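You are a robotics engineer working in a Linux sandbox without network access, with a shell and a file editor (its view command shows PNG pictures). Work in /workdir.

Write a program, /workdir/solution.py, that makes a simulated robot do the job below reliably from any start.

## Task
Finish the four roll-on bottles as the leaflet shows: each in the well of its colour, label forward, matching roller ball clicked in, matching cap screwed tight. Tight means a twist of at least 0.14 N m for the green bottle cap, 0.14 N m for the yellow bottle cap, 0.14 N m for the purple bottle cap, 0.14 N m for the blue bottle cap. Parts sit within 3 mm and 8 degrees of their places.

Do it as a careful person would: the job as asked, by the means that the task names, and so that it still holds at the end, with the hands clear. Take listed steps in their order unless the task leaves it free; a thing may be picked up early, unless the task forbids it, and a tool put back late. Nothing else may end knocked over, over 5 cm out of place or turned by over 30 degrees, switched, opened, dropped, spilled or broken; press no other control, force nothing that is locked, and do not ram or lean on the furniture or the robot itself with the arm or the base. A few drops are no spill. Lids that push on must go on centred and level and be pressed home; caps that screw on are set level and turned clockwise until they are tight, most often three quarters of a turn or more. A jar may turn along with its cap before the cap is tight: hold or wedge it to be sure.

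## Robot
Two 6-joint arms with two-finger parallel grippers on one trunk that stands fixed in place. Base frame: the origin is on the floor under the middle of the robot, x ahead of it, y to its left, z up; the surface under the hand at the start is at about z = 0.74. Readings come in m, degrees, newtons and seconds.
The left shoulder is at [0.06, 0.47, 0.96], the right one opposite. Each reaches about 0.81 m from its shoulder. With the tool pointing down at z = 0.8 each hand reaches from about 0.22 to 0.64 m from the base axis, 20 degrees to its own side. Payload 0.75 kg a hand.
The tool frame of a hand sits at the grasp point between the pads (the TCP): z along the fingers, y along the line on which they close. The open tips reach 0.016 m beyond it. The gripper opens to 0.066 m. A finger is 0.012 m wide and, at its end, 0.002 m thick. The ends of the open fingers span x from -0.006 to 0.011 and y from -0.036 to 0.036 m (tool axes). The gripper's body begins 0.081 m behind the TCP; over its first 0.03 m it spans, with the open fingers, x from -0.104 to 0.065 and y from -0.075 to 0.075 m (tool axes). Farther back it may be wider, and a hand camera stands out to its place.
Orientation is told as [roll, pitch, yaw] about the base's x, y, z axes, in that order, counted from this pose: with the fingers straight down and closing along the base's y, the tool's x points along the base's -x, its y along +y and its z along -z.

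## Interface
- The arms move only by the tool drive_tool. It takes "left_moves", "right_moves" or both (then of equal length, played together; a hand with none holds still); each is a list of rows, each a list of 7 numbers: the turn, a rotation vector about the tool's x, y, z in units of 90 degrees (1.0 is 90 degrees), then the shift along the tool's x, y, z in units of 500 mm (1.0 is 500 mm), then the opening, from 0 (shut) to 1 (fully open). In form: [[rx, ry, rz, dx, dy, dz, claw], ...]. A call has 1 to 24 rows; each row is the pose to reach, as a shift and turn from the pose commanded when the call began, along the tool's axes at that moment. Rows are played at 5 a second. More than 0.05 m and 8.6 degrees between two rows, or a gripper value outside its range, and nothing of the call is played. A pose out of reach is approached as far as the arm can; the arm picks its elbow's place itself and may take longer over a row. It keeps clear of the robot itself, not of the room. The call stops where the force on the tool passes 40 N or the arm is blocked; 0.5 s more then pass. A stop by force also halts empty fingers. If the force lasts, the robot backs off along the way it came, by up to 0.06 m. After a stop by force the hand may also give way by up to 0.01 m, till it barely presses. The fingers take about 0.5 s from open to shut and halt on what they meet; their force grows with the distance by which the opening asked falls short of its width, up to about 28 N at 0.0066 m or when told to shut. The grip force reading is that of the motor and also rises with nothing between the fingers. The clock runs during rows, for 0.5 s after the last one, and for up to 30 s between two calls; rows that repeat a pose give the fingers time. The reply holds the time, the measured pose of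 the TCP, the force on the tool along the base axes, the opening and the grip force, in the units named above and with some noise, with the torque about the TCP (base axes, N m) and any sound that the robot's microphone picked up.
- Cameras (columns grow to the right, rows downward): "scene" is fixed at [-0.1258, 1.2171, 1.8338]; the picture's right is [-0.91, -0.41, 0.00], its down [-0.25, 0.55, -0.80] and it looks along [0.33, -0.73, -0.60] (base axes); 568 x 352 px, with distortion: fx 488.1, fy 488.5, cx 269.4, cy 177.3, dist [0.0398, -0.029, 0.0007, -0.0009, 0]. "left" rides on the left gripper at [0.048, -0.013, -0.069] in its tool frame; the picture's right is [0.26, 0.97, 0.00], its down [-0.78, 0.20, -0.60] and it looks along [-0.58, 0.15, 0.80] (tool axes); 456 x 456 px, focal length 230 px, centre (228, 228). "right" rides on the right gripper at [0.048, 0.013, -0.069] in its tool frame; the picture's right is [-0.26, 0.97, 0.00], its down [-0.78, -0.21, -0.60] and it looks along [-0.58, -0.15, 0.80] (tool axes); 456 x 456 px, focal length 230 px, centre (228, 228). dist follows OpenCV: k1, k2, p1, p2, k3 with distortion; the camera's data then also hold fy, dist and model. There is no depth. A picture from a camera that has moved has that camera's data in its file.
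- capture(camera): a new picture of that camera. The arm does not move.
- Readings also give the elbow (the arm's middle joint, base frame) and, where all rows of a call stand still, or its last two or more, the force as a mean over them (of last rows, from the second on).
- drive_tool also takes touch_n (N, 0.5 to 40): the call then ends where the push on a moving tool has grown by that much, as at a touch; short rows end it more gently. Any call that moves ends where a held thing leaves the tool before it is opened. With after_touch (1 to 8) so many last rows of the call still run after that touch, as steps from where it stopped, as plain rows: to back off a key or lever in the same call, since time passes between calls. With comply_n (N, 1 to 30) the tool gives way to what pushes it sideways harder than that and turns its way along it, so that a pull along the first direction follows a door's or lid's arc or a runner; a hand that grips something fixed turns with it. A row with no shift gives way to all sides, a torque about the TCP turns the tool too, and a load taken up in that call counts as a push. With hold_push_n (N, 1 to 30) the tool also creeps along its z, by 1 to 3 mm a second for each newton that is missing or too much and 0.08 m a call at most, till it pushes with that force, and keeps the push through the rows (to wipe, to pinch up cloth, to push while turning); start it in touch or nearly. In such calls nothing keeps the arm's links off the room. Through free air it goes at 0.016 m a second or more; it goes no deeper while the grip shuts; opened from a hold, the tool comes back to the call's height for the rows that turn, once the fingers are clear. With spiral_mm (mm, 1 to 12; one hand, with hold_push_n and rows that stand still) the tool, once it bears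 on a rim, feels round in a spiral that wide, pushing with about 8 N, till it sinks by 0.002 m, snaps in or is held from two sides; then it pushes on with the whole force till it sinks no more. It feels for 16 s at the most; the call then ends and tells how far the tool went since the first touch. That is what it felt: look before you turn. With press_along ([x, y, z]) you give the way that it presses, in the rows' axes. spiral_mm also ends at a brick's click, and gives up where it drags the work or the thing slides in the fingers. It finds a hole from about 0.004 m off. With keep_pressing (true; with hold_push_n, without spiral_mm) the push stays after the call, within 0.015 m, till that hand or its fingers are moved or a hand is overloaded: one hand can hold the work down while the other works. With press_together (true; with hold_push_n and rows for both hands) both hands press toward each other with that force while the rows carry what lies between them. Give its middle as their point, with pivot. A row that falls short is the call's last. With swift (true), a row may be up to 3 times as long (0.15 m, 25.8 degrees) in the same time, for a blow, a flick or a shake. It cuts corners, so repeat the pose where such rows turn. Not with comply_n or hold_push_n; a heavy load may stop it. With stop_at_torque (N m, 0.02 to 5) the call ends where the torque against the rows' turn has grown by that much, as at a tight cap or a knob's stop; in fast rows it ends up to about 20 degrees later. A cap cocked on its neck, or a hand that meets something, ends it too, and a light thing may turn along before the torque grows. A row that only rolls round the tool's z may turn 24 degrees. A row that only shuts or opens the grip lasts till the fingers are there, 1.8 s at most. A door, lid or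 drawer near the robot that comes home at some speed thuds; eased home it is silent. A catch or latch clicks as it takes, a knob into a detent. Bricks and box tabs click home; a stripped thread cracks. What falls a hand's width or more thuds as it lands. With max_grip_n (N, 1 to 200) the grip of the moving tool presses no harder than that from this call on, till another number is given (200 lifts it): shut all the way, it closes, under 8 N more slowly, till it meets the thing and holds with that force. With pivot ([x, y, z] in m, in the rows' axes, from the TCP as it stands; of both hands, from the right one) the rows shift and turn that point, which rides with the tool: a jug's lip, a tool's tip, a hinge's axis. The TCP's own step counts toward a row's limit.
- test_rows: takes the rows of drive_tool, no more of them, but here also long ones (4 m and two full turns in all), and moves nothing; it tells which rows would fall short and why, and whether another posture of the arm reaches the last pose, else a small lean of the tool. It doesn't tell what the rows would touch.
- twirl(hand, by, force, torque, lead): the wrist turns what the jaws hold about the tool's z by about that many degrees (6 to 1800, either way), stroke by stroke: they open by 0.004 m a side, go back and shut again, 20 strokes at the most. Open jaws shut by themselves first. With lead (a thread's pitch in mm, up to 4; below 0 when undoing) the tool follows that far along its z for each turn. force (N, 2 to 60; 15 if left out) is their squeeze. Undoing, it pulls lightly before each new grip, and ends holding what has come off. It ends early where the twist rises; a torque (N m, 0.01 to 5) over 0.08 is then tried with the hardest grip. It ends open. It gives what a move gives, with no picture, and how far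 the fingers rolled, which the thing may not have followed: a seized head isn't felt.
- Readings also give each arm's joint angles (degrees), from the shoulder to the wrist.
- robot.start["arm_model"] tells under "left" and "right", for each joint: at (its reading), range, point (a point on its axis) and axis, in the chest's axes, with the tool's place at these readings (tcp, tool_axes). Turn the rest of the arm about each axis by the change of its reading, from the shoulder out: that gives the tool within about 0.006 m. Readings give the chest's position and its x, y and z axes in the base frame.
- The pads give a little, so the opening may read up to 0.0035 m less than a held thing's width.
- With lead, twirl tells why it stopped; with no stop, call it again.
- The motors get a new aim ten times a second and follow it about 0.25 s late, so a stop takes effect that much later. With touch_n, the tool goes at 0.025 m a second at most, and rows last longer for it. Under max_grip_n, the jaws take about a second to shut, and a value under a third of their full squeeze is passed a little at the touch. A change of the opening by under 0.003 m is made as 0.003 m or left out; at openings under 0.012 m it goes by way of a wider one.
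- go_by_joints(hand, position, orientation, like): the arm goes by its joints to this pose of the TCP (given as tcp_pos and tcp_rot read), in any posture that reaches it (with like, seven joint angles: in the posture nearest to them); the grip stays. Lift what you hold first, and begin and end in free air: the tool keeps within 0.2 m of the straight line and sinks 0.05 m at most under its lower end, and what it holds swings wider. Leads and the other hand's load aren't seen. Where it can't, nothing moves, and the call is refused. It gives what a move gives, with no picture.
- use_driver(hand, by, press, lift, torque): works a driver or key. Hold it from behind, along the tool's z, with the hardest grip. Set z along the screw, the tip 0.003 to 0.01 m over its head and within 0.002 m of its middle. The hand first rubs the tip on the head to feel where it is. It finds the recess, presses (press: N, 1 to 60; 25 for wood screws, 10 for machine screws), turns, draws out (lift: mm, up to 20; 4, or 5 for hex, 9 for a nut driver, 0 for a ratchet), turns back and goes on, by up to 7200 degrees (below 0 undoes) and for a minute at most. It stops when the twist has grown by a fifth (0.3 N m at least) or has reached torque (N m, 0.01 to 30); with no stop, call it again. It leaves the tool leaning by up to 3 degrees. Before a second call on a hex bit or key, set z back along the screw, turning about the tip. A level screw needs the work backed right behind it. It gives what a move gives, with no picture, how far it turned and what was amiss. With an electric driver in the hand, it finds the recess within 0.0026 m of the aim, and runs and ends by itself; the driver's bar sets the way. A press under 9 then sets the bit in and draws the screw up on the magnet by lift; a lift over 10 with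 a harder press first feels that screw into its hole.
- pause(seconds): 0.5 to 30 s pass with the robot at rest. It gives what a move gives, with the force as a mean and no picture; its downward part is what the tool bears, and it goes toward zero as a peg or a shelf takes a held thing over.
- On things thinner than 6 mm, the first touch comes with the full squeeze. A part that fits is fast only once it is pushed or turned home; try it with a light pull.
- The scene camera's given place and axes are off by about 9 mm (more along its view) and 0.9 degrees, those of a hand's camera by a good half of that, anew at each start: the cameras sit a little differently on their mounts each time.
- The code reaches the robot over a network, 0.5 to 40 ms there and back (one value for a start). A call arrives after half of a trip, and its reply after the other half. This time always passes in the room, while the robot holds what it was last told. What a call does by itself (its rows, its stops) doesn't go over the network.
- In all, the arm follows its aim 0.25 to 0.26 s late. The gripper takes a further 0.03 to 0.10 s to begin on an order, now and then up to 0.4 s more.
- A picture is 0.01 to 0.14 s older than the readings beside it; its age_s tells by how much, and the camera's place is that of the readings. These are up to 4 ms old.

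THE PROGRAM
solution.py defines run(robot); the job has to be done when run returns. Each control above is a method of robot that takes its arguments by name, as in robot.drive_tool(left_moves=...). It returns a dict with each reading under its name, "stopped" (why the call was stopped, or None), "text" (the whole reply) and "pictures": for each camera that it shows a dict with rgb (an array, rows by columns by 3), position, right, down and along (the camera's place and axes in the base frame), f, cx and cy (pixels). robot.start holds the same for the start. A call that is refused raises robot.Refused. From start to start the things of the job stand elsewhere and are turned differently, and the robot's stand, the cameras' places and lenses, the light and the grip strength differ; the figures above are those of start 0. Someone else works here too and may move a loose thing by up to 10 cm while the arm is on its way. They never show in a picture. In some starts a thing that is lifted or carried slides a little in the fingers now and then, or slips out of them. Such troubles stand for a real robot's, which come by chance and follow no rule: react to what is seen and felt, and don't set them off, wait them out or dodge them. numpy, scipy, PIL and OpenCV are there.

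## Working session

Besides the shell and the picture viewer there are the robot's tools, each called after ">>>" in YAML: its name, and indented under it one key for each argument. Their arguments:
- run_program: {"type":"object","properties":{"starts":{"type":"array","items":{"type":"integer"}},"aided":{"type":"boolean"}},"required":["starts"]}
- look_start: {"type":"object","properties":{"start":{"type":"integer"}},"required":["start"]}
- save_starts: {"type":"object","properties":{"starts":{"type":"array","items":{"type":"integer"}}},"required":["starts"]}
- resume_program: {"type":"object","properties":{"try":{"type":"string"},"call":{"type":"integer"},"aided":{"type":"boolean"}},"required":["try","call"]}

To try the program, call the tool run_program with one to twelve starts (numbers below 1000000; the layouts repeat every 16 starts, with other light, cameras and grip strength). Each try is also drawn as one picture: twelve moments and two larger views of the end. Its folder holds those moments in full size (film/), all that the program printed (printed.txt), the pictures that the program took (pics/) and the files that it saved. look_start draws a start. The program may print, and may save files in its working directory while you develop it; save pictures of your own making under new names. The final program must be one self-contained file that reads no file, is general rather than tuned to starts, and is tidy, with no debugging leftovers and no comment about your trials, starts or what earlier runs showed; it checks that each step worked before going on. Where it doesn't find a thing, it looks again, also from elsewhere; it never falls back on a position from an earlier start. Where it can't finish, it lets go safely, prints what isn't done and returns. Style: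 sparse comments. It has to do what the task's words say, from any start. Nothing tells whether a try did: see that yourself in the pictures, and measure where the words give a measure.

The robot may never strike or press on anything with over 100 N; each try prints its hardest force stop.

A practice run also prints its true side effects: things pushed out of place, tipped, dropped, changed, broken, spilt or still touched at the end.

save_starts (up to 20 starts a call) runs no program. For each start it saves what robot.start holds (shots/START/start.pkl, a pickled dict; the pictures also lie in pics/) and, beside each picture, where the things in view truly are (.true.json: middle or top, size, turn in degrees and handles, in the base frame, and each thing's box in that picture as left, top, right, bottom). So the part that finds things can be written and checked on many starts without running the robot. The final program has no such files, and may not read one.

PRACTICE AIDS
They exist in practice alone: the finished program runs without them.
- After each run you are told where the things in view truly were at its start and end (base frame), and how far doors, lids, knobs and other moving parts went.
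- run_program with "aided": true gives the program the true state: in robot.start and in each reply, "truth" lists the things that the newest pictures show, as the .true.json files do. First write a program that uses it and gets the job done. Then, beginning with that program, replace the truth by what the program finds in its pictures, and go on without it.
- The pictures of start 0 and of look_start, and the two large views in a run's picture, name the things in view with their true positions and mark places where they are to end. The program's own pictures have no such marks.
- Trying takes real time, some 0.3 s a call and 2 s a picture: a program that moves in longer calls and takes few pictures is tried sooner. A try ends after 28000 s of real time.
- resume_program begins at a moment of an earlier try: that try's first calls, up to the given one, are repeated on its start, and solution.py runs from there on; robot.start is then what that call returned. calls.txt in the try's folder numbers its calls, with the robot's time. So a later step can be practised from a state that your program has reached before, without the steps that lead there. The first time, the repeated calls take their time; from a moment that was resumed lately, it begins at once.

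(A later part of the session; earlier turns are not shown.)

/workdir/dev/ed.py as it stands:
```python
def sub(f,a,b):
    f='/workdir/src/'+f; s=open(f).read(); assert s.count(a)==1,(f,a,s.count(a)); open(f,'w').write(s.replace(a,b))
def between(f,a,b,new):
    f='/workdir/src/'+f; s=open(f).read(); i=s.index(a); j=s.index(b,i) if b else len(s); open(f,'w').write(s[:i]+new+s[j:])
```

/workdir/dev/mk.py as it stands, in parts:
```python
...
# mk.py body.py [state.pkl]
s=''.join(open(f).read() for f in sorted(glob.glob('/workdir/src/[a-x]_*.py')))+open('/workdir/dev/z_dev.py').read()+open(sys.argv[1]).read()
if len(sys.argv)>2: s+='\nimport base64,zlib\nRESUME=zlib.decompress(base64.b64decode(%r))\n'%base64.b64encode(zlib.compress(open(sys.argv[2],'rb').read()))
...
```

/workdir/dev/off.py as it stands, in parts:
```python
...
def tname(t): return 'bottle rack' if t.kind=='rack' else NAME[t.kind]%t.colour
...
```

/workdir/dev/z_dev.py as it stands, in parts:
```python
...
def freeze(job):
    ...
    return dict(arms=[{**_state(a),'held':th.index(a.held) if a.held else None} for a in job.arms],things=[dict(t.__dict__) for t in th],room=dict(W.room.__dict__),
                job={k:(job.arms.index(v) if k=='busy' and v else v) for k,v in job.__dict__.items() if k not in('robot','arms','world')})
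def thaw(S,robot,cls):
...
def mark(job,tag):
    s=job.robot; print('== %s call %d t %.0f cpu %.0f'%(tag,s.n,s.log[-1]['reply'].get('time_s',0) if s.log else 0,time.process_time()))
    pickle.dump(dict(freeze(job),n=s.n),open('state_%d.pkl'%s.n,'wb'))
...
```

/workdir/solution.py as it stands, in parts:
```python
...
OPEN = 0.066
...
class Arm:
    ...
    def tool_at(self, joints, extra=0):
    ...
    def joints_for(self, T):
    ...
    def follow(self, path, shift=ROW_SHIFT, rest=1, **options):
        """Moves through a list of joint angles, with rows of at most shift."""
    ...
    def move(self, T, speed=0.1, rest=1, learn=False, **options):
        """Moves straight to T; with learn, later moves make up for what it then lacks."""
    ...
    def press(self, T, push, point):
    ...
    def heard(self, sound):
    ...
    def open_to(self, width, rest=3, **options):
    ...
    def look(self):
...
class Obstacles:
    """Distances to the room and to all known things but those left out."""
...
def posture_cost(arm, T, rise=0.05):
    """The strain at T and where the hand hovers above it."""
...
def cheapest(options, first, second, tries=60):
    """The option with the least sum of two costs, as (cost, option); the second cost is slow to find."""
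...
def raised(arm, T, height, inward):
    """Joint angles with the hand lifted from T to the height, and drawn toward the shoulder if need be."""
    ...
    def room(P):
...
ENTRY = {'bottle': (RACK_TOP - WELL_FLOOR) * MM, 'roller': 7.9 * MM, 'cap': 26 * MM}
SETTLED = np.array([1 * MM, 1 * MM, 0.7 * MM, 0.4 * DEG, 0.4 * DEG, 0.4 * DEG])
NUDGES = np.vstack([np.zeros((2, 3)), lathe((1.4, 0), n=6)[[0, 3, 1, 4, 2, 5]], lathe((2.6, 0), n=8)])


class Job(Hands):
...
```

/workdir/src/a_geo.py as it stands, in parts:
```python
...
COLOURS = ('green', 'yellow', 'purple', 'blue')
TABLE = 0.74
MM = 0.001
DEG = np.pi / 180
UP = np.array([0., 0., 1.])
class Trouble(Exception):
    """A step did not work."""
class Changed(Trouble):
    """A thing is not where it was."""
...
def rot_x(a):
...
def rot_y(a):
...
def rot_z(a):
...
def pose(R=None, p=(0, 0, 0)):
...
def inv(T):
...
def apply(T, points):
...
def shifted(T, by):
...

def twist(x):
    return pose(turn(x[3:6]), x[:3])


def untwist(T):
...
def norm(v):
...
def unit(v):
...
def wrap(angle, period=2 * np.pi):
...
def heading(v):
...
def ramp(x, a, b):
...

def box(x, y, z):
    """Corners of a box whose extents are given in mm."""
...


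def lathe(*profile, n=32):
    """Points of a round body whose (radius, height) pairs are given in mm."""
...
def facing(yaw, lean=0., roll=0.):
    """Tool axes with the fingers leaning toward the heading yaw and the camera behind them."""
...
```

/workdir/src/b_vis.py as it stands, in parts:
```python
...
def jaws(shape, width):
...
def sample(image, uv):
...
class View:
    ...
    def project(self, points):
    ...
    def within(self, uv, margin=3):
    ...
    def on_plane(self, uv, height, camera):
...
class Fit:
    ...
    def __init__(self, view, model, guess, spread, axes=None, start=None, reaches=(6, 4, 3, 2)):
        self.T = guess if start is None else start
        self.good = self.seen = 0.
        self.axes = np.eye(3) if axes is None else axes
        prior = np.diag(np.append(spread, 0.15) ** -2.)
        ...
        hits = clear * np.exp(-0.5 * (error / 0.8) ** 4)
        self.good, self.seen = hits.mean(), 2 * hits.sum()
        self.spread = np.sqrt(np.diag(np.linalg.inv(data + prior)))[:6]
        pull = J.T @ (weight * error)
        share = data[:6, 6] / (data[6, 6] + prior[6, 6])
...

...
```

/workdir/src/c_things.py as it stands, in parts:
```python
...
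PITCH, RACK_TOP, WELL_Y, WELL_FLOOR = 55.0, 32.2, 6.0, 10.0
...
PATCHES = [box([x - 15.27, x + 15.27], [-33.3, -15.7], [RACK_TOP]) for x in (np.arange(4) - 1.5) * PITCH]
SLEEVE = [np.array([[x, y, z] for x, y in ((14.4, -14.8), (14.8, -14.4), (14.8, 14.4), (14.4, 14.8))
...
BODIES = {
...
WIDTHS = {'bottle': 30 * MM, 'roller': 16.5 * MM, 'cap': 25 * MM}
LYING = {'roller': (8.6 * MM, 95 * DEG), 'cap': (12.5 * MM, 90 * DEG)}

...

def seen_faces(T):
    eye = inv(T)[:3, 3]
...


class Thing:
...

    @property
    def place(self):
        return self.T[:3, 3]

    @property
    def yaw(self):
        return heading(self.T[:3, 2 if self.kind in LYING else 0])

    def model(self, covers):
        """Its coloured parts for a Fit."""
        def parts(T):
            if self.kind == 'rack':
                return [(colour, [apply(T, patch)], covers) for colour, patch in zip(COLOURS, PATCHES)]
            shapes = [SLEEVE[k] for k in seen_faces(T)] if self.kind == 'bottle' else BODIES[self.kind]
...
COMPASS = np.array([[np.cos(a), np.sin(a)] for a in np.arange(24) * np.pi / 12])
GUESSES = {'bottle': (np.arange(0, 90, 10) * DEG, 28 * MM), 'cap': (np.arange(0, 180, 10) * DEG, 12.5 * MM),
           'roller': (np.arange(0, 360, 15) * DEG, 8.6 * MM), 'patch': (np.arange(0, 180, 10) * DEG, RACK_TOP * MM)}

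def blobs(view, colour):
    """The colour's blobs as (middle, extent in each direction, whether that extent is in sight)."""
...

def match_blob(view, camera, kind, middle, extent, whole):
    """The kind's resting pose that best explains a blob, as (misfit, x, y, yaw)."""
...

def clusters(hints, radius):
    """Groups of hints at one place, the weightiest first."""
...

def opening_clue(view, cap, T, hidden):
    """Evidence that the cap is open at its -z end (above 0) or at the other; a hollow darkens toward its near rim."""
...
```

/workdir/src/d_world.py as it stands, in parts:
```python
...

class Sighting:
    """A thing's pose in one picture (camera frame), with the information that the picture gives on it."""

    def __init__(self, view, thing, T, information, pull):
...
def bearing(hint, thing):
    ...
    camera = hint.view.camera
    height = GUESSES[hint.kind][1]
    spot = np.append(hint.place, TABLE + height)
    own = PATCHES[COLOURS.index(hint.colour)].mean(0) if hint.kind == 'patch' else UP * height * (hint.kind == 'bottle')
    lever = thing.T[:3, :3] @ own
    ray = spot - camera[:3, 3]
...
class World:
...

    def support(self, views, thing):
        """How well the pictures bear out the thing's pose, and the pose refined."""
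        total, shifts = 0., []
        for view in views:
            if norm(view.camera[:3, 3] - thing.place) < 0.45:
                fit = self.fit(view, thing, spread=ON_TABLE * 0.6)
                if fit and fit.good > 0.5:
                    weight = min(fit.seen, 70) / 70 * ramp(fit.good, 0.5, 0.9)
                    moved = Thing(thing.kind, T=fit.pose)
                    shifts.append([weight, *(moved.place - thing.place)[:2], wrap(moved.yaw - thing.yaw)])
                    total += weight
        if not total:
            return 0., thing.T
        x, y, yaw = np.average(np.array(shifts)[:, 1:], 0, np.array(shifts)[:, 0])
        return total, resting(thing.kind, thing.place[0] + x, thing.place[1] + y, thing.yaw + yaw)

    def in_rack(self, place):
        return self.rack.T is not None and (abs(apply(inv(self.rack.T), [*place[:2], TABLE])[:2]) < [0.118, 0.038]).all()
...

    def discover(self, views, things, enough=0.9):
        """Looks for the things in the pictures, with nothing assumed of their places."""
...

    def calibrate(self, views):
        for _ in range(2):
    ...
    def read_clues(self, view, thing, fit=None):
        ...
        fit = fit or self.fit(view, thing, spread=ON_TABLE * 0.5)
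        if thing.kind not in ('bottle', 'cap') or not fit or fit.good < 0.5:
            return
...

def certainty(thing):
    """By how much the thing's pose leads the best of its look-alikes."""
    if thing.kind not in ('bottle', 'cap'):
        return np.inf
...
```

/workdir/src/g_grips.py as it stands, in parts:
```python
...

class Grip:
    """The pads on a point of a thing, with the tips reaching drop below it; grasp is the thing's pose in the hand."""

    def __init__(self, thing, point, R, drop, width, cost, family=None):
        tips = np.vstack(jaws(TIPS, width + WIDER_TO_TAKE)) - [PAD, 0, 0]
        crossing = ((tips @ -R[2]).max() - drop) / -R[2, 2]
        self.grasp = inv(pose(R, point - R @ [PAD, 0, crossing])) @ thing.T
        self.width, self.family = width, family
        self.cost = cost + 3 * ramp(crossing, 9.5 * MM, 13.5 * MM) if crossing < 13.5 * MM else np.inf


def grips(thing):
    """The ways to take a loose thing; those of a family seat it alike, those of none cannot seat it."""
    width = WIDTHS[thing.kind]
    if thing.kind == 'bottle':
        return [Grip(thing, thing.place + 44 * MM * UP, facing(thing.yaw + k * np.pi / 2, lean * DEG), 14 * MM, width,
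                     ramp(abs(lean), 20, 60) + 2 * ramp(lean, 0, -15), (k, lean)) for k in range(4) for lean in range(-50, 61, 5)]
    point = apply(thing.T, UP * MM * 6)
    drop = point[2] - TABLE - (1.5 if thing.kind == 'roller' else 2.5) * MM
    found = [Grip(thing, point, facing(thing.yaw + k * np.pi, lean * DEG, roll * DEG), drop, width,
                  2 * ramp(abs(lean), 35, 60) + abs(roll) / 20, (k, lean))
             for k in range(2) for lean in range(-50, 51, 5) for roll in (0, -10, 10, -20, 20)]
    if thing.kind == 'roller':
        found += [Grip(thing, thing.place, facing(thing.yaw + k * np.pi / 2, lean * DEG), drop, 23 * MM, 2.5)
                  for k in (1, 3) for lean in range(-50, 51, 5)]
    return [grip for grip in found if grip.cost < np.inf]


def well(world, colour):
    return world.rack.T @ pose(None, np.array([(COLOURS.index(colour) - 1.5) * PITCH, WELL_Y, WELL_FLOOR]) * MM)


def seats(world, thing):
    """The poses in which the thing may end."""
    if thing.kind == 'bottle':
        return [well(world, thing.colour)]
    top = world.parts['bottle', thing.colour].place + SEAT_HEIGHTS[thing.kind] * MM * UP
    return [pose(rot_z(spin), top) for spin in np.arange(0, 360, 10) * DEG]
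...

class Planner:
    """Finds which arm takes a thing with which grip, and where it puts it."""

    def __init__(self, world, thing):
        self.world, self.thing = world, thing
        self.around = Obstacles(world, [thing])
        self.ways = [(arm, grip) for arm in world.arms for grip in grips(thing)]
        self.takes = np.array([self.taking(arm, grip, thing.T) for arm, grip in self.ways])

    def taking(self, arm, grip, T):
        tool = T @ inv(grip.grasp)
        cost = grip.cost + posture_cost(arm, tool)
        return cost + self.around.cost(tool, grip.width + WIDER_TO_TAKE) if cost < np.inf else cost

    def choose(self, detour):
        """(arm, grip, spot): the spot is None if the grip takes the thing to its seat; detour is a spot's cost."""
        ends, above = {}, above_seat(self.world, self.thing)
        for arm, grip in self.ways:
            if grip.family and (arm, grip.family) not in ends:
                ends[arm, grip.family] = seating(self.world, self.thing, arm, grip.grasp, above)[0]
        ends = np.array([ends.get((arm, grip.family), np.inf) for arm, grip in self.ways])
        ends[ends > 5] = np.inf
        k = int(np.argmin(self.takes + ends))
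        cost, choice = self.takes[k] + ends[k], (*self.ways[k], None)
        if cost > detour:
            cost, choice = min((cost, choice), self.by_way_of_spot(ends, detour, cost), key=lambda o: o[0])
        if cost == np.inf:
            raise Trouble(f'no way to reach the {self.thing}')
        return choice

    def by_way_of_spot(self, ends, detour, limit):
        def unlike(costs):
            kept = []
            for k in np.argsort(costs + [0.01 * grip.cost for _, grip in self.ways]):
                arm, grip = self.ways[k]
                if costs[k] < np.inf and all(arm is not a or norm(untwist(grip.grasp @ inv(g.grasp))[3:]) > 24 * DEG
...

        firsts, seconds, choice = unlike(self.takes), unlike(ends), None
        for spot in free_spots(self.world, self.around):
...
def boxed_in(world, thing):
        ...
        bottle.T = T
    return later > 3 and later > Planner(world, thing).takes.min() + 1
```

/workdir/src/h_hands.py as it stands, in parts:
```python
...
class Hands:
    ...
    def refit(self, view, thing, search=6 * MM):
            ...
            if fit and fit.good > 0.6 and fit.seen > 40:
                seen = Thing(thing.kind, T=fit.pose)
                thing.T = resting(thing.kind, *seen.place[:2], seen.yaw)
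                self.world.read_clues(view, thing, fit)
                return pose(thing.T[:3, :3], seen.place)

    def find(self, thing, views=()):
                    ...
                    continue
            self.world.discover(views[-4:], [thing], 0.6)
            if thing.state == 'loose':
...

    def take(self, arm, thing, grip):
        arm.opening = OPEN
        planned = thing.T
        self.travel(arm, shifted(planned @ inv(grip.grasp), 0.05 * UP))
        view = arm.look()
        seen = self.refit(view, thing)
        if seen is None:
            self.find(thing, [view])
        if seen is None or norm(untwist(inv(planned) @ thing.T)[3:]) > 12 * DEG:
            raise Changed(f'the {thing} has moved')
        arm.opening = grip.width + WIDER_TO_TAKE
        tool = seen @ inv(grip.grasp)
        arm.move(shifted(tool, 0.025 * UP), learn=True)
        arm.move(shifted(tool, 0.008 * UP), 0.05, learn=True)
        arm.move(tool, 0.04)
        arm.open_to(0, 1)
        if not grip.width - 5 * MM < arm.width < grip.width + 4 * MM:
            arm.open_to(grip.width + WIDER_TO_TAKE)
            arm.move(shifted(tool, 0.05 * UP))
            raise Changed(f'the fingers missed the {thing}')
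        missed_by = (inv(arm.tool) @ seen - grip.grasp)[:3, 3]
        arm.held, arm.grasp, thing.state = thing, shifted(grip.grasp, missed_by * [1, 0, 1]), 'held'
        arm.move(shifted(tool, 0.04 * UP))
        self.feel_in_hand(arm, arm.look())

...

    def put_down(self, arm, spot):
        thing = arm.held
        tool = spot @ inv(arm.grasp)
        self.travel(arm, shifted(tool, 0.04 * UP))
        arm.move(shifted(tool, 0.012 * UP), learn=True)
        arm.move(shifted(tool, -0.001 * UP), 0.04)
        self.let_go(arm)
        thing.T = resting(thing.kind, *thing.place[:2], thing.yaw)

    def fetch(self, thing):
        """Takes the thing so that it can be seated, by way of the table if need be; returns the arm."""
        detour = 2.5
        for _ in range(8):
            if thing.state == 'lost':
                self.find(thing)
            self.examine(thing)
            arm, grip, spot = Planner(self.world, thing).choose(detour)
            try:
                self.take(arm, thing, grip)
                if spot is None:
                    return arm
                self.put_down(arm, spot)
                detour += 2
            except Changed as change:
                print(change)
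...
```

```bash
cd /workdir && cp -r src dev/src_013 && cat > /tmp/e.py <<'E'
exec(open('/workdir/dev/ed.py').read())
# ---- geometry / vision
sub('a_geo.py','''def twist(x):''','''def slid(T, toward):
    """T, shifted and turned on the level to match toward."""
    M = toward[:3, :3] @ T[:3, :3].T
    return pose(rot_z(np.arctan2(M[1, 0] - M[0, 1], M[0, 0] + M[1, 1])) @ T[:3, :3], [*toward[:2, 3], T[2, 3]])


def twist(x):''')
sub('a_geo.py','''def box(x, y, z):''','''def tilt(T):
    return float(np.arccos(np.clip(T[2, 2], -1, 1)))


def box(x, y, z):''')
sub('b_vis.py','''        self.good = self.seen = 0.
        self.axes''','''        self.good = self.seen = self.shown = 0.
        self.axes''')
sub('b_vis.py','''                self.good = self.seen = 0.
                return''','''                return''')
sub('b_vis.py','''        self.good, self.seen = hits.mean(), 2 * hits.sum()
        self.spread = np.sqrt(np.diag(np.linalg.inv(data + prior)))[:6]
''','''        self.good, self.seen, self.shown = hits.mean(), 2 * hits.sum(), 2 * len(hits)
''')
# ---- things
between('c_things.py','LYING = {','def seen_faces','''MIDDLES = {'bottle': 28.45 * MM}
# How a thing can rest on the table, as the height of its middle and its tilt; the usual way comes first.
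STANCES = {'rack': [(0, 0)], 'patch': [(RACK_TOP, 0)], 'bottle': [(28.45, 0), (15, 90)],
           'roller': [(8.6, 95), (11.5, 0)], 'cap': [(12.5, 90), (16.5, 0)]}


def resting(kind, x, y, yaw, stance=0):
    """The pose of a thing with its middle over x, y; a lying one's z runs from its foot to its head, along yaw."""
    height, lean = STANCES[kind][stance]
    return pose(rot_z(yaw) @ rot_y(lean * DEG), [x, y, TABLE + height * MM]) @ pose(None, -MIDDLES.get(kind, 0) * UP)


''')
between('c_things.py','''    @property
    def yaw(self):''','    def model(self','''    @property
    def middle(self):
        return apply(self.T, MIDDLES.get(self.kind, 0) * UP)

    @property
    def lying(self):
        return abs(self.T[2, 2]) < 0.7

    @property
    def yaw(self):
        return heading(self.T[:3, 2 if self.lying else 0])

''')
between('c_things.py','GUESSES = {','def blobs','''GUESSES = {('patch', 0): range(0, 180, 10), ('bottle', 0): range(0, 90, 10), ('bottle', 1): range(0, 180, 10),
           ('roller', 0): range(0, 360, 15), ('roller', 1): [0], ('cap', 0): range(0, 180, 10), ('cap', 1): [0]}


''')
between('c_things.py','def match_blob','def clusters','''def match_blob(view, camera, kind, stance, middle, extent, whole):
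    """The kind's resting pose that best explains a blob, as (misfit, x, y, yaw)."""
    level = TABLE + STANCES[kind][stance][0] * MM
    spot, back = view.on_plane(middle, level, camera), inv(camera)
    best = (np.inf, 0, 0, 0)
    if not (0.15 < spot[0] < 0.8 and abs(spot[1]) < 0.55 and norm(spot - camera[:3, 3]) < 0.5):
        return best
    for yaw in np.radians(GUESSES[kind, stance]):
        T = back @ resting(kind, spot[0], spot[1], yaw, stance)
        shapes = ([PATCHES[0] - PATCHES[0].mean(0)] if kind == 'patch' else
                  [SLEEVE[k] for k in seen_faces(T)] if kind == 'bottle' else BODIES[kind])
        if shapes:
            shown = ((view.project(apply(T, np.vstack(shapes))) - middle) @ COMPASS.T).max(0)
            A, size = np.column_stack([COMPASS, shown])[whole], shown.mean()
            x = np.linalg.solve(A.T @ A, A.T @ (extent - shown)[whole])
            form = np.std(A @ x - (extent - shown)[whole])
            misfit = np.hypot(form / (0.3 + 0.025 * size), x[2] / (0.07 + 0.5 / size))
            if misfit < best[0]:
                best = (misfit, *view.on_plane(middle + x[:2], level, camera)[:2], yaw)
    return best


class Hint:
    """What a blob in a picture may be."""

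    def __init__(self, view, kind, stance, colour, weight, x, y, yaw):
        self.view, self.kind, self.stance, self.colour, self.weight = view, kind, stance, colour, weight
        self.place, self.yaw = np.array([x, y]), yaw


def hints_in(view, colours=COLOURS, stances=(0,)):
    camera, hints = view.camera, []
    for colour in colours:
        for middle, extent, whole in blobs(view, colour):
            matches = {key: match_blob(view, camera, *key, middle, extent, whole) for key in GUESSES if key[1] in stances}
            limit = min(3., min(match[0] for match in matches.values()) + 1)
            trust = min(1., extent.mean() / 12) * whole.mean() ** 2
            hints += [Hint(view, *key, colour, trust * np.exp(-misfit ** 2 / 4), *where)
                      for key, (misfit, *where) in matches.items() if misfit < limit]
    return hints


''')
sub('c_things.py','''def opening_clue(''','''def neck_clue(view, T):
    """How much amber shows where a bottle at T (camera frame) has its neck."""
    uv = view.project(apply(T, lathe((5, 62), (5, 66), (5, 70), n=8)))[None]
    return float((sample(view.score('amber'), uv) * view.within(uv)).mean())


def opening_clue(''')
# ---- world
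sub('d_world.py','''    height = GUESSES[hint.kind][1]
    spot = np.append(hint.place, TABLE + height)
    own = PATCHES[COLOURS.index(hint.colour)].mean(0) if hint.kind == 'patch' else UP * height * (hint.kind == 'bottle')
''','''    spot = np.append(hint.place, TABLE + STANCES[hint.kind][0][0] * MM)
    own = PATCHES[COLOURS.index(hint.colour)].mean(0) if hint.kind == 'patch' else MIDDLES.get(hint.kind, 0) * UP
''')
between('d_world.py','    def support(self','    def in_rack','''    def support(self, views, thing):
        """How well the pictures bear out the thing's pose, and the pose refined."""
        weights, moves, neck = [], [], 0.
        for view in views:
            if norm(view.camera[:3, 3] - thing.place) < 0.45:
                fit = self.fit(view, thing, spread=ON_TABLE * 0.6)
                if fit and fit.good > 0.5:
                    weights.append(min(fit.seen, 70) / 70 * ramp(fit.good, 0.5, 0.9))
                    moves.append(untwist(inv(thing.T) @ slid(thing.T, fit.pose)))
                    neck += weights[-1] * neck_clue(view, fit.T) * (thing.kind == 'bottle' and thing.lying)
        if not sum(weights):
            return 0., thing.T
        return 0.8 * sum(weights) + 0.3 * neck if thing.kind == 'bottle' and thing.lying else sum(weights), \\
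            thing.T @ twist(np.average(moves, 0, weights))

''')
between('d_world.py','    def discover(self','    def calibrate','''    def discover(self, views, things, enough=0.9, stances=(0,)):
        """Looks for the things in the pictures, with nothing assumed of their places."""
        colours = [c for c in COLOURS if any(thing.colour in (c, None) for thing in things)]
        hints = [hint for view in views for hint in hints_in(view, colours, stances)]
        for thing in things:
            if thing.kind == 'rack':
                poses = [T for T in rack_from(hints, 0.008)[:1] if T is not None]
            else:
                poses = [T for stance in stances for T in self.candidates(hints, thing, stance)]
            trials = [self.support(views, Thing(thing.kind, thing.colour, T)) for T in poses]
            support, T = max(trials, key=lambda trial: trial[0], default=(0, None))
            if support > enough:
                if thing.T is None or norm(thing.place - T[:3, 3]) > 3 * MM or abs(thing.T[:3, 2] @ T[:3, 2]) < 0.98:
                    thing.T, thing.clues = T, []
                thing.state = 'loose'

    def candidates(self, hints, thing, stance):
        rivals = [other.middle[:2] for other in self.known() if other is not thing and other.kind != 'rack']
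        own = [h for h in hints if (h.kind, h.stance, h.colour) == (thing.kind, stance, thing.colour)
               and not self.in_rack(h.place) and all(norm(h.place - rival) > 0.012 for rival in rivals)]
        for group in clusters(own, 0.01)[:3]:
            place = np.average([hint.place for hint in group], 0, [hint.weight for hint in group])
            yaws = [hint.yaw for hint in sorted(group, key=lambda hint: -hint.weight)[:3]]
            if (thing.kind, stance) in (('roller', 0), ('bottle', 1)):
                yaws.append(yaws[0] + np.pi)
            yield from (resting(thing.kind, *place, yaw, stance) for yaw in set(yaws))

    def rack_in(self, view):
        """The rack's pose as the picture has it (the known one if it can't be measured); None if it has gone."""
        fit = self.fit(view, self.rack, spread=SETTLED)
        if fit and fit.shown > 70:
            return fit.pose if fit.good > 0.6 else None
        fits = [self.fit(view, thing, spread=SETTLED) for thing in self.known()
                if thing.kind == 'bottle' and thing.state == 'fitted']
        return self.rack.T if max([fit.good for fit in fits if fit and fit.shown > 120], default=1) > 0.4 else None

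''')
sub('d_world.py','''

class Sighting:''','''SETTLED = np.array([1 * MM, 1 * MM, 0.7 * MM, 0.4 * DEG, 0.4 * DEG, 0.4 * DEG])


class Sighting:''')
sub('d_world.py','''        if thing.kind not in ('bottle', 'cap') or not fit or fit.good < 0.5:''','''        if not has_look_alikes(thing) or not fit or fit.good < 0.5:''')
sub('d_world.py','''def certainty(thing):
    """By how much the thing's pose leads the best of its look-alikes."""
    if thing.kind not in ('bottle', 'cap'):''','''def has_look_alikes(thing):
    return thing.kind == 'cap' or thing.kind == 'bottle' and not thing.lying


def certainty(thing):
    """By how much the thing's pose leads the best of its look-alikes."""
    if not has_look_alikes(thing):''')
# ---- grips
between('g_grips.py','class Grip:','def well(','''class Grip:
    """The pads on a point of a thing at T, with the tips reaching drop below it; grasp is its pose in the hand."""

    def __init__(self, T, point, R, drop, width, cost, family=None):
        self.tips = np.vstack(jaws(TIPS, width + WIDER_TO_TAKE))
        crossing = (((self.tips - [PAD, 0, 0]) @ -R[2]).max() - drop) / -R[2, 2]
        self.grasp = inv(pose(R, point - R @ [PAD, 0, crossing])) @ T
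        self.T, self.width, self.family = T, width, family
        self.cost = cost + 3 * ramp(crossing, 9.5 * MM, 13.5 * MM) if crossing < 13.5 * MM else np.inf


def grips(thing):
    """The ways to take a loose thing; those of a family seat it alike, those of none cannot seat it."""
    kind, T, width, leans = thing.kind, thing.T, WIDTHS[thing.kind], range(-50, 51, 5)
    point = apply(T, UP * MM * (44 if kind == 'bottle' else 6))
    if thing.lying:
        drop = point[2] - TABLE - (1.5 if kind == 'roller' else 2.5) * MM
        found = [Grip(T, point, facing(thing.yaw + k * np.pi, lean * DEG, roll * DEG), drop, width,
                      2 * ramp(abs(lean), 35, 60) + abs(roll) / 20, (k, lean) if kind != 'bottle' else None)
                 for k in range(2) for lean in leans for roll in (0, -10, 10, -20, 20)]
        if kind == 'roller':
            found += [Grip(T, thing.place, facing(thing.yaw + k * np.pi / 2, lean * DEG), drop, 23 * MM, 2.5)
                      for k in (1, 3) for lean in leans]
    elif kind == 'bottle':
        found = [Grip(T, point, facing(thing.yaw + k * np.pi / 2, lean * DEG), 14 * MM, width,
                      ramp(abs(lean), 20, 60) + 2 * ramp(lean, 0, -15), (k, lean))
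                 for k in range(4) for lean in range(-50, 61, 5)]
    else:
        upright = T[2, 2] > 0
        found = [Grip(pose(rot_z(yaw) @ rot_x(0 if upright else np.pi), thing.place), point if upright else thing.place,
                      facing(yaw, lean * DEG), (7 if kind == 'roller' else 9) * MM, width,
                      2 * ramp(abs(lean), 35, 60), (0, lean) if upright else None)
                 for yaw in np.arange(0, 360, 30) * DEG for lean in leans[::2]]
    return [grip for grip in found if grip.cost < np.inf]


''')
between('g_grips.py','class Planner:','    def by_way_of_spot','''class Planner:
    """Finds which arm takes a thing with which grip, and where it puts it."""

    def __init__(self, world, thing):
        self.world, self.thing = world, thing
        self.around = Obstacles(world, [thing])
        self.ways = list(itertools.product(world.arms, grips(thing)))
        self.takes = np.array([self.taking(arm, grip, grip.T) for arm, grip in self.ways])
        self.later = list(itertools.product(world.arms, grips(Thing(thing.kind, T=resting(thing.kind, 0, 0, 0)))))

    def taking(self, arm, grip, T):
        tool = T @ inv(grip.grasp)
        cost = grip.cost + posture_cost(arm, tool) if apply(tool, grip.tips)[:, 2].min() > TABLE else np.inf
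        return cost + self.around.cost(tool, grip.width + WIDER_TO_TAKE) if cost < np.inf else cost

    def seatings(self, ways):
        costs, above = {}, above_seat(self.world, self.thing)
        for arm, grip in ways:
            if grip.family and (arm, grip.family) not in costs:
                costs[arm, grip.family] = seating(self.world, self.thing, arm, grip.grasp, above)[0]
        costs = np.array([costs.get((arm, grip.family), np.inf) for arm, grip in ways])
        return np.where(costs > 5, np.inf, costs)

    def choose(self, detour):
        """(arm, grip, spot): the spot is None if the grip takes the thing to its seat; detour is a spot's cost."""
        costs = self.takes + self.seatings(self.ways)
        best = (costs.min(), (*self.ways[int(np.argmin(costs))], None))
        if best[0] > detour:
            best = min(best, self.by_way_of_spot(self.seatings(self.later), detour, best[0]), key=lambda o: o[0])
        if best[0] == np.inf:
            raise Trouble(f'no way to reach the {self.thing}')
        return best[1]

''')
sub('g_grips.py','''        def unlike(costs):
            kept = []
            for k in np.argsort(costs + [0.01 * grip.cost for _, grip in self.ways]):
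                arm, grip = self.ways[k]''','''        def unlike(ways, costs):
            kept = []
            for k in np.argsort(costs + [0.01 * grip.cost for _, grip in ways]):
                arm, grip = ways[k]''')
sub('g_grips.py','unlike(self.takes), unlike(ends), None','unlike(self.ways, self.takes), unlike(self.later, ends), None')
sub('g_grips.py','''    return later > 3 and later > Planner(world, thing).takes.min() + 1

''','''    return later > 3 and later > Planner(world, thing).takes.min() + 1


def turning_pose(cap, yaw, lean):
    R = facing(yaw, lean)
    return pose(R, cap.place + 8.5 * MM * UP - R @ [PAD, 0, 5 * MM])


def stroke(world, cap):
    """The arm, the lean and the headings of the hand for the best clockwise stroke on a cap."""
    obstacles, best = above_seat(world, cap), (0, None)
    for arm, lean in itertools.product(world.arms, np.radians([0, 10, 20, 30, 40, -10, -20, -30, -40])):
        run = []
        for yaw in heading(cap.place - arm.shoulder) + (lean < 0) * np.pi + np.arange(150, -151, -10) * DEG:
            T = turning_pose(cap, yaw, lean)
            cost, joints = posture_cost(arm, T, 0.025), arm.joints_for(T)
            cost += obstacles.cost(T, WIDTHS['cap'] + WIDER_TO_TAKE) if cost < 3 else 0
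            if cost < 3 and (not run or abs(joints - run[-1][2]).max() < 25 * DEG):
                run = run[-18:] + [(yaw, cost, joints)]
            else:
                run = []
            if len(run) > 3:
                score = (len(run) - 1) / (1 + abs(lean) / (10 * DEG)) / (1 + np.mean([cost for _, cost, _ in run]))
                if score > best[0]:
                    best = (score, (arm, lean, [yaw for yaw, _, _ in run]))
    if best[1] is None:
        raise Trouble(f'no room to turn the {cap}')
    return best[1]

''')
# ---- hands
sub('h_hands.py','''                seen = Thing(thing.kind, T=fit.pose)
                thing.T = resting(thing.kind, *seen.place[:2], seen.yaw)
                self.world.read_clues(view, thing, fit)
                return pose(thing.T[:3, :3], seen.place)''','''                thing.T = slid(thing.T, fit.pose)
                self.world.read_clues(view, thing, fit)
                return pose(thing.T[:3, :3], fit.pose[:3, 3])''')
sub('h_hands.py','self.world.discover(views[-4:], [thing], 0.6)','self.world.discover(views[-4:], [thing], 0.6, (0, 1))')
between('h_hands.py','    def take(self','        arm.move(shifted(tool, 0.008','''    def take(self, arm, thing, grip):
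        arm.opening, thing.T = OPEN, grip.T
        above = shifted(grip.T @ inv(grip.grasp), 0.05 * UP)
        self.travel(arm, above)
        view = arm.look()
        seen = self.refit(view, thing)
        if seen is None:
            self.find(thing, [view])
        if norm(untwist(inv(grip.T) @ thing.T)[3:]) > 12 * DEG or seen is None and norm(thing.place - grip.T[:3, 3]) > 3 * MM:
            raise Changed(f'the {thing} has moved')
        visible = seen is not None
        if not visible:
            seen = thing.T
            self.travel(arm, above)
        arm.opening = grip.width + WIDER_TO_TAKE
        tool = seen @ inv(grip.grasp)
        arm.move(shifted(tool, 0.022 * UP), learn=True)
        view = arm.look()
        fit = self.world.fit(view, thing, seen, CLOSE_UP)
        if visible and fit and fit.shown > 60 and fit.good < 0.4:
            arm.move(above)
            self.find(thing, [view])
            raise Changed(f'the {thing} has moved')
''')
sub('h_hands.py','arm.open_to(0, 1)','arm.open_to(0, 1, max_grip_n=200)')
between('h_hands.py','    def put_down(self','    def fetch(','''    def put_down(self, arm, spot):
        thing = arm.held
        self.travel(arm, shifted(spot @ inv(arm.grasp), 0.04 * UP))
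        self.feel_in_hand(arm, arm.look())
        tool = spot @ inv(arm.grasp)
        tool = shifted(tool, max(0, TABLE + MM - apply(tool, np.vstack(jaws(TIPS, arm.width)))[:, 2].min()) * UP)
        arm.move(shifted(tool, 0.012 * UP), learn=True)
        arm.move(shifted(tool, -0.001 * UP), 0.04)
        self.let_go(arm)
        thing.T = slid(spot, thing.T)

    def put_aside(self, arm):
        """Puts the held thing down wherever there is room."""
        thing = arm.held
        around, back = Obstacles(self.world, [thing]), inv(arm.grasp)
        spots = [resting(thing.kind, *spot, yaw, stance) for spot in free_spots(self.world, around)
                 for yaw in np.arange(0, 360, 20) * DEG for stance in (0, 1)]
        _, spot = cheapest(spots, lambda T: posture_cost(arm, T @ back) + 4 * (abs(T[2, 2] - spots[0][2, 2]) > 0.5),
                           lambda T: around.cost(T @ back, arm.width + WIDER_TO_LEAVE), 200)
        if spot is None:
            raise Trouble(f'no place to put the {thing} down')
        self.put_down(arm, spot)

''')
E
python3 /tmp/e.py && cat > src/i_job.py <<'E'
# ---------------------------------------------------------------- the job

ENTRY = {'bottle': (RACK_TOP - WELL_FLOOR) * MM, 'roller': 7.9 * MM, 'cap': 26 * MM}
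ENTERED = {'bottle': 8 * MM, 'roller': 4.3 * MM, 'cap': 5 * MM}
NUDGES = np.vstack([np.zeros((2, 3)), lathe((1.5, 0), n=6)[[0, 3, 1, 4, 2, 5]]])
SEATED = np.array([1.5 * MM, 1.5 * MM, 4 * MM, 2 * DEG, 2 * DEG, 3 * DEG])
THREAD_PITCH, THREAD_LENGTH = 2.7 * MM, 5 * MM
CAP_GRIP, TIGHT_READING = 28, 0.23


class Job(Hands):
    def make_room(self):
        """Moves parts into the open that the bottles would box in."""
        for thing in self.world.known():
            if thing.kind in ('roller', 'cap') and boxed_in(self.world, thing):
                planner = Planner(self.world, thing)
                _, choice = planner.by_way_of_spot(np.zeros(len(planner.later)), 0, np.inf)
                if choice:
                    arm, grip, spot = choice
                    self.take(arm, thing, grip)
                    self.put_down(arm, spot)

    def from_front(self, spot, distance, steep):
        best = unit(steep * UP - self.world.rack.T[:3, 1])
        return self.look_at(spot, lambda eye: 12 * (1 - eye @ best), distance)

    def measure_rack(self, view=None):
        """Finds the rack anew if it is not where it was, and with it all that it bears."""
        rack, before = self.world.rack, self.world.rack.T
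        seen = view and self.world.rack_in(view)
        if seen is not None and norm((seen - before)[:2, 3]) < 1.5 * MM and norm((seen - before)[:2, 0]) < DEG:
            return
        try:
            view = self.from_front(rack.place + RACK_TOP * MM * UP, 0.18, 2)
            if self.refit(view, rack, 0.02) is None:
                self.find(rack, [view])
        finally:
            for thing in self.world.known():
                if thing.state == 'fitted':
                    thing.T = rack.T @ inv(before) @ thing.T

    def hover(self, arm):
        """Holds the thing over its seat and measures both there; returns the seat."""
        world, thing = self.world, arm.held
        for _ in range(5):
            grasp = arm.grasp
            cost, seat = seating(world, thing, arm, grasp, above_seat(world, thing))
            if cost > 9:
                break
            self.travel(arm, shifted(seat @ inv(grasp), (ENTRY[thing.kind] + 0.024) * UP))
            view = arm.look()
            self.feel_in_hand(arm, view)
            rack = world.rack_in(view)
            place = None if rack is None else apply(rack @ inv(world.rack.T), seat[:3, 3])
            if place is None or norm((place - seat[:3, 3])[:2]) > 2.5 * MM:
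                self.measure_rack()
            elif norm(untwist(inv(grasp) @ arm.grasp)[3:]) < 4 * DEG:
                return pose(seat[:3, :3], place)
        raise Trouble(f'the {thing} cannot be held over its seat')

    def line_up(self, arm, seat):
        """Brings the held thing down to just above its opening, until it is right over it."""
        for gap in (16, 10, 6, 5, 4, 3.5, 3):
            arm.move(shifted(seat @ inv(arm.grasp), (ENTRY[arm.held.kind] + gap * MM) * UP), 0.04, learn=True)
            if gap <= 6 and norm((arm.tool @ arm.grasp - seat)[:2, 3]) < 0.6 * MM:
                return

    def sink(self, arm, seat, top, bearing):
        """Lowers the held thing from the height top until it bears on something; returns how high it then is."""
        for height in np.arange(top, -9 * MM, -3.5 * MM):
            arm.move(shifted(seat @ inv(arm.grasp), height * UP), 0.03)
            if arm.force[2] > bearing:
                break
        return (arm.tool @ arm.grasp - seat)[2, 3]

    def wiggle(self, arm, seat, height):
        tool = shifted(seat @ inv(arm.grasp), height * UP)
        path = [pose(rot_z(1.5 * DEG * np.sin(2.5 * a)) @ tool[:3, :3], tool[:3, 3] + rot_z(a)[:, 0] * (1 + a / 5) * MM)
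                for a in np.arange(14) * np.pi / 4]
        arm.follow([arm.joints_for(T) for T in path + [tool]])

    def insert(self, thing):
        """Fetches the thing and lowers it onto its seat; returns the arm, which still holds it, and the seat."""
        arm, entry, entered = self.fetch(thing), ENTRY[thing.kind], ENTERED[thing.kind]
        for nudge in NUDGES:
            seat = shifted(self.hover(arm), nudge)
            self.line_up(arm, seat)
            bearing = max(4.5, arm.force[2] + 2)
            above = self.sink(arm, seat, entry - MM, bearing)
            if above > entered:
                self.wiggle(arm, seat, above - 4 * MM)
                above = self.sink(arm, seat, above - 4 * MM, bearing)
            if -4 * MM < above < entered:
                return arm, seat
            arm.move(arm.tool)
            arm.move(shifted(seat @ inv(arm.grasp), (entry + 0.015) * UP), 0.05)
            if above < 0:
                self.measure_rack()
        raise Trouble(f'the {thing} does not go onto its seat')

    def leave(self, arm):
        thing = arm.held
        arm.move(arm.tool, 0.03)
        self.let_go(arm)
        thing.state, thing.T = 'fitted', seats(self.world, thing)[0]

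    def inspect(self, thing):
        """Looks at a fitted thing; returns its pose as seen from its seat, or None if it is not there."""
        for steep in (0.6, 1.2):
            view = self.from_front(thing.middle + 0.01 * UP * (thing.kind == 'bottle'), 0.125, steep)
            before = self.world.rack.T
            self.measure_rack(view)
            fit = self.world.rack.T is before and self.world.fit(view, thing, spread=SEATED)
            if fit and fit.good > 0.6 and fit.seen > 40:
                return inv(thing.T) @ fit.pose

    def set_bottle(self, bottle):
        self.leave(self.insert(bottle)[0])
        self.inspect(bottle)

    def click_in(self, arm, seat):
        for _ in range(3):
            tool = arm.tool
            for push in (10, 14, 19, 24):
                arm.press(tool, push, seat[:3, 3])
                if arm.heard('snap'):
                    return True
            arm.move(tool, 0.03)
            arm.open_to(arm.width + 6 * MM, 1)
            arm.move(shifted(tool, 2 * MM * UP), 0.03)
            arm.open_to(0, 1)
        return False

    def set_roller(self, roller):
        arm, seat = self.insert(roller)
        clicked = self.click_in(arm, seat)
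        self.leave(arm)
        self.inspect(roller)
        if not clicked:
            print('no click', roller)

    def screw(self, cap):
        """Turns the cap stroke by stroke until it withstands the fingers' twist; returns whether it does."""
        arm, lean, yaws = stroke(self.world, cap)
        width, twists = WIDTHS['cap'], []
        arm.opening = width + WIDER_TO_TAKE
        self.travel(arm, shifted(turning_pose(cap, yaws[0], lean), 0.03 * UP))
        arm.move(shifted(turning_pose(cap, yaws[0], lean), 0.015 * UP), learn=True)
        lowest = seats(self.world, cap)[0][2, 3] - THREAD_LENGTH
        parts = np.array_split(yaws[1:], np.ceil((len(yaws) - 1) / 6))
        for _ in range(int(np.ceil(1100 * DEG / (yaws[0] - yaws[-1])))):
            arm.move(turning_pose(cap, yaws[0], lean), 0.04, learn=True)
            arm.open_to(0, 1, max_grip_n=CAP_GRIP)
            held, tight = abs(arm.width - width) < 4 * MM, False
            for part in parts if held else ():
                path = []
                for yaw in part:
                    cap.T = shifted(cap.T, -min(THREAD_PITCH / 36, cap.place[2] - lowest) * UP)
                    path += [arm.joints_for(shifted(turning_pose(cap, at, lean), -MM * UP)) for at in (yaw + 5 * DEG, yaw)]
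                arm.follow(path, rest=2)
                twists.append(arm.torque[2])
                tight = len(twists) > 2 and np.mean(twists[-3:]) > TIGHT_READING
                if tight:
                    break
            arm.open_to(width + WIDER_TO_TAKE, 1)
            if tight or not held:
                break
            arm.follow([arm.joints_for(turning_pose(cap, yaw, lean)) for yaw in np.arange(yaws[-1], yaws[0], 7.5 * DEG)], rest=0)
        arm.move(shifted(arm.tool, 0.04 * UP))
        return tight

    def set_cap(self, cap):
        if cap.state != 'fitted':
            self.leave(self.insert(cap)[0])
            self.inspect(cap)
        if not self.screw(cap):
            print('not tight', cap)
        self.inspect(cap)

    def recover(self):
        """Frees the hand after a step has failed."""
        arm = self.busy
        if arm:
            arm.move(arm.tool)
            if not arm.held:
                arm.open_to(arm.width + WIDER_TO_LEAVE)
            arm.move(arm.tool_at(raised(arm, arm.tool, min(arm.tool[2, 3] + 0.05, 0.9), 0)), 0.05)
            if arm.held:
                self.put_aside(arm)

    def attempt(self, step, *things, tries=5):
        for k in range(2 * tries):
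            try:
                if k % 2 == 0:
                    step(*things)
                    return True
                self.recover()
            except (Trouble, self.robot.Refused) as trouble:
                print(trouble)
        return False

    def work(self):
        self.survey()
        for thing in [self.world.rack, *self.world.parts.values()]:
            if thing.state == 'lost':
                self.attempt(self.find, thing, tries=1)
        self.attempt(self.make_room, tries=3)
        colours = COLOURS
        for kind, step in (('bottle', self.set_bottle), ('roller', self.set_roller), ('cap', self.set_cap)):
            colours = [colour for colour in colours if self.attempt(step, self.world.parts[kind, colour])]
        self.attempt(self.park, tries=2)
        return colours
E
cat > dev/b9.py <<'E'

def body(job):
    for name in ('survey','set_bottle','set_roller','set_cap','make_room'):
        def wrap_(f,name=name):
            def g(*a):
                r=f(*a); mark(job,name+' '+' '.join(map(str,a))); return r
            return g
        setattr(job,name,wrap_(getattr(job,name)))
    print(job.work())
E
sed -i "s/if k not in('robot','arms','world')})/if k not in('robot','arms','world') and not callable(v)})/" dev/z_dev.py
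python3 - <<'E'
s=open('/workdir/dev/z_dev.py').read()
s=s.replace("print('== %s call %d t %.0f cpu %.0f'%(tag,s.n,s.log[-1]['reply'].get('time_s',0) if s.log else 0,time.process_time()))","print('=%s %d'%(''.join(w[0] for w in tag.split()[1:]) or tag.strip(),s.n),end=' ')")
open('/workdir/dev/z_dev.py','w').write(s)
E
python3 dev/mk.py dev/b9.py && python3 -m pyflakes solution.py 2>&1 | head; cat dev/t20.py | head -30
```

```text
python3.13: No module named pyflakes
exec(open('dev/off.py').read())
ims=[]
for st in (0,2,9):
    W,V,TR=loaded(st)
    X,Y=np.meshgrid(np.arange(-60,60,.125),np.arange(40,-40,-.125))
    P=np.dstack([X,Y,np.full_like(X,RACK_TOP)])*MM
    c=[]
    for v in V:
        f=W.fit(v,W.rack)
        if not f or f.good<.7: continue
        eye=inv(f.T)[:3,3]; uv=v.project(apply(f.T,P))
        hid=sample(v.mask(v.fingers(),2).astype('f4'),uv)
        ok=(v.within(uv)&(hid<.5)).mean()
        c.append((-ok*eye[2]/norm(eye)**2,eye,sample(v.rgb,uv)))
    c.sort(key=lambda a:a[0])
    for s,eye,im in c[:2]:
        im=(np.clip(im/110,0,1)**.7*255).astype('u1'); print(st,eye)
        for y in (-10,0,10,20,30): cv2.line(im,(0,int((40-y)*8)),(15,int((40-y)*8)),(0,255,255),1); cv2.line(im,(470,int((40-y)*8)),(490,int((40-y)*8)),(0,255,255),1)
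        for x in (-27.5,27.5):
            cv2.rectangle(im,(int((60+x-17.5)*8),int((40-6-17.5)*8)),(int((60+x+17.5)*8),int((40-6+17.5)*8)),(0,255,0),1) if x>0 else 0
        ims.append(im)
montage(ims,2,'v/a.png',.75)
```

```bash
cd /workdir && cat > dev/t33.py <<'E'
exec(open('/workdir/dev/lv.py').read().split("if __name__")[0])
np.set_printoptions(precision=1)
for st in map(int,sys.argv[1:]):
    W,V,TR=survey(st); t0=time.time()
    W.rough_calibration(V); W.discover(V,[W.rack,*W.parts.values()]); W.calibrate(V)
    for t,v in itertools.product(W.known(),V): W.read_clues(v,t)
    W.room=Room(W,V); out=[]
    for t in [W.rack,*W.parts.values()]:
        g=TR[tname(t)]
        out.append('LOST' if t.state=='lost' else '%.1f/%.0f%s'%(norm(t.place[:2]-g['centre'][:2])/MM,wrap(t.yaw/DEG-g['yaw'],180 if t.kind=='cap' else 360),'(%.1f)'%certainty(t) if has_look_alikes(t) else ''))
    print(st,'%.0fs'%(time.time()-t0),*out)
    arms=[]
    for a in W.arms:
        a.__class__=type('A',(FakeArm,),dict(joints_for=Arm.joints_for))
    t0=time.time()
    for k in (('bottle','green'),('cap','blue')):
        t=W.parts[k]; arm,grip,spot=Planner(W,t).choose(2.5); print('  ',t,arm.side,grip.family,spot is not None,'%.1f'%(time.time()-t0))
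        if k[0]=='bottle':
            for c in COLOURS: W.parts['bottle',c].T=well(W,c)
    c=W.parts['cap','blue']; x,y=c.place[:2]
    for name,T in (('up',resting('cap',x,y,0,1)),('inv',resting('cap',x,y,0,1)@pose(rot_x(np.pi)))):
        c.T=T; arm,grip,spot=Planner(W,c).choose(2.5); print('  ',name,arm.side,grip.family,spot is not None,'%.1f'%(time.time()-t0))
    b=W.parts['bottle','blue']; b.T=resting('bottle',.35,0,1,1)
    try: arm,grip,spot=Planner(W,b).choose(2.5); print('  lying',arm.side,grip.family,spot is not None,'%.1f'%(time.time()-t0))
    except Trouble as e: print(e)
    c.T=seats(W,c)[0]; a,l,y=stroke(W,c); print('  ',a.side,l/DEG,len(y),'%.1f'%(time.time()-t0))
E
python3 dev/t33.py 0 3 9
```

```text
0 8s 8.6/1 7.8/1(2.3) 10.2/0(2.2) 5.6/1(2.0) 9.3/1(7.4) 11.5/72 7.7/2 7.1/1 7.2/71 11.5/1(0.9) 7.9/1(0.7) 10.8/2(0.1) 12.0/-0(1.1)
   green bottle left (0, 0) False 0.1
   blue cap right (1, -15) True 0.6
   up right (0, 20) False 0.7
   inv right None True 1.2
  lying left None True 1.6
   right 0.0 19 1.8
3 8s 5.4/0 7.0/1(2.1) 4.4/0(1.1) 4.8/0(3.5) 4.3/-90(0.0) 6.9/-72 4.9/1 7.3/0 6.4/72 6.3/0(0.6) 7.7/0(0.5) 8.1/1(0.0) 5.0/-0(0.2)
   green bottle right (3, 20) True 0.3
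   blue cap left (1, 20) False 0.6
   up left (0, 30) False 0.8
   inv left None True 1.6
  lying left None True 2.3
   right 0.0 19 2.7
9 8s 3.0/0 5.2/0(0.7) 4.0/-0(0.4) 2.4/0(3.0) 4.9/1(5.2) 5.3/72 2.6/1 3.6/-0 2.9/-72 2.1/1(0.0) 2.5/0(0.1) 3.0/1(1.1) 3.0/-0(0.9)
   green bottle left (2, 35) False 0.1
   blue cap right (1, -10) True 1.0
   up right (0, 10) False 1.2
   inv right None True 1.7
no way to reach the blue bottle
   right 0.0 19 2.2
```

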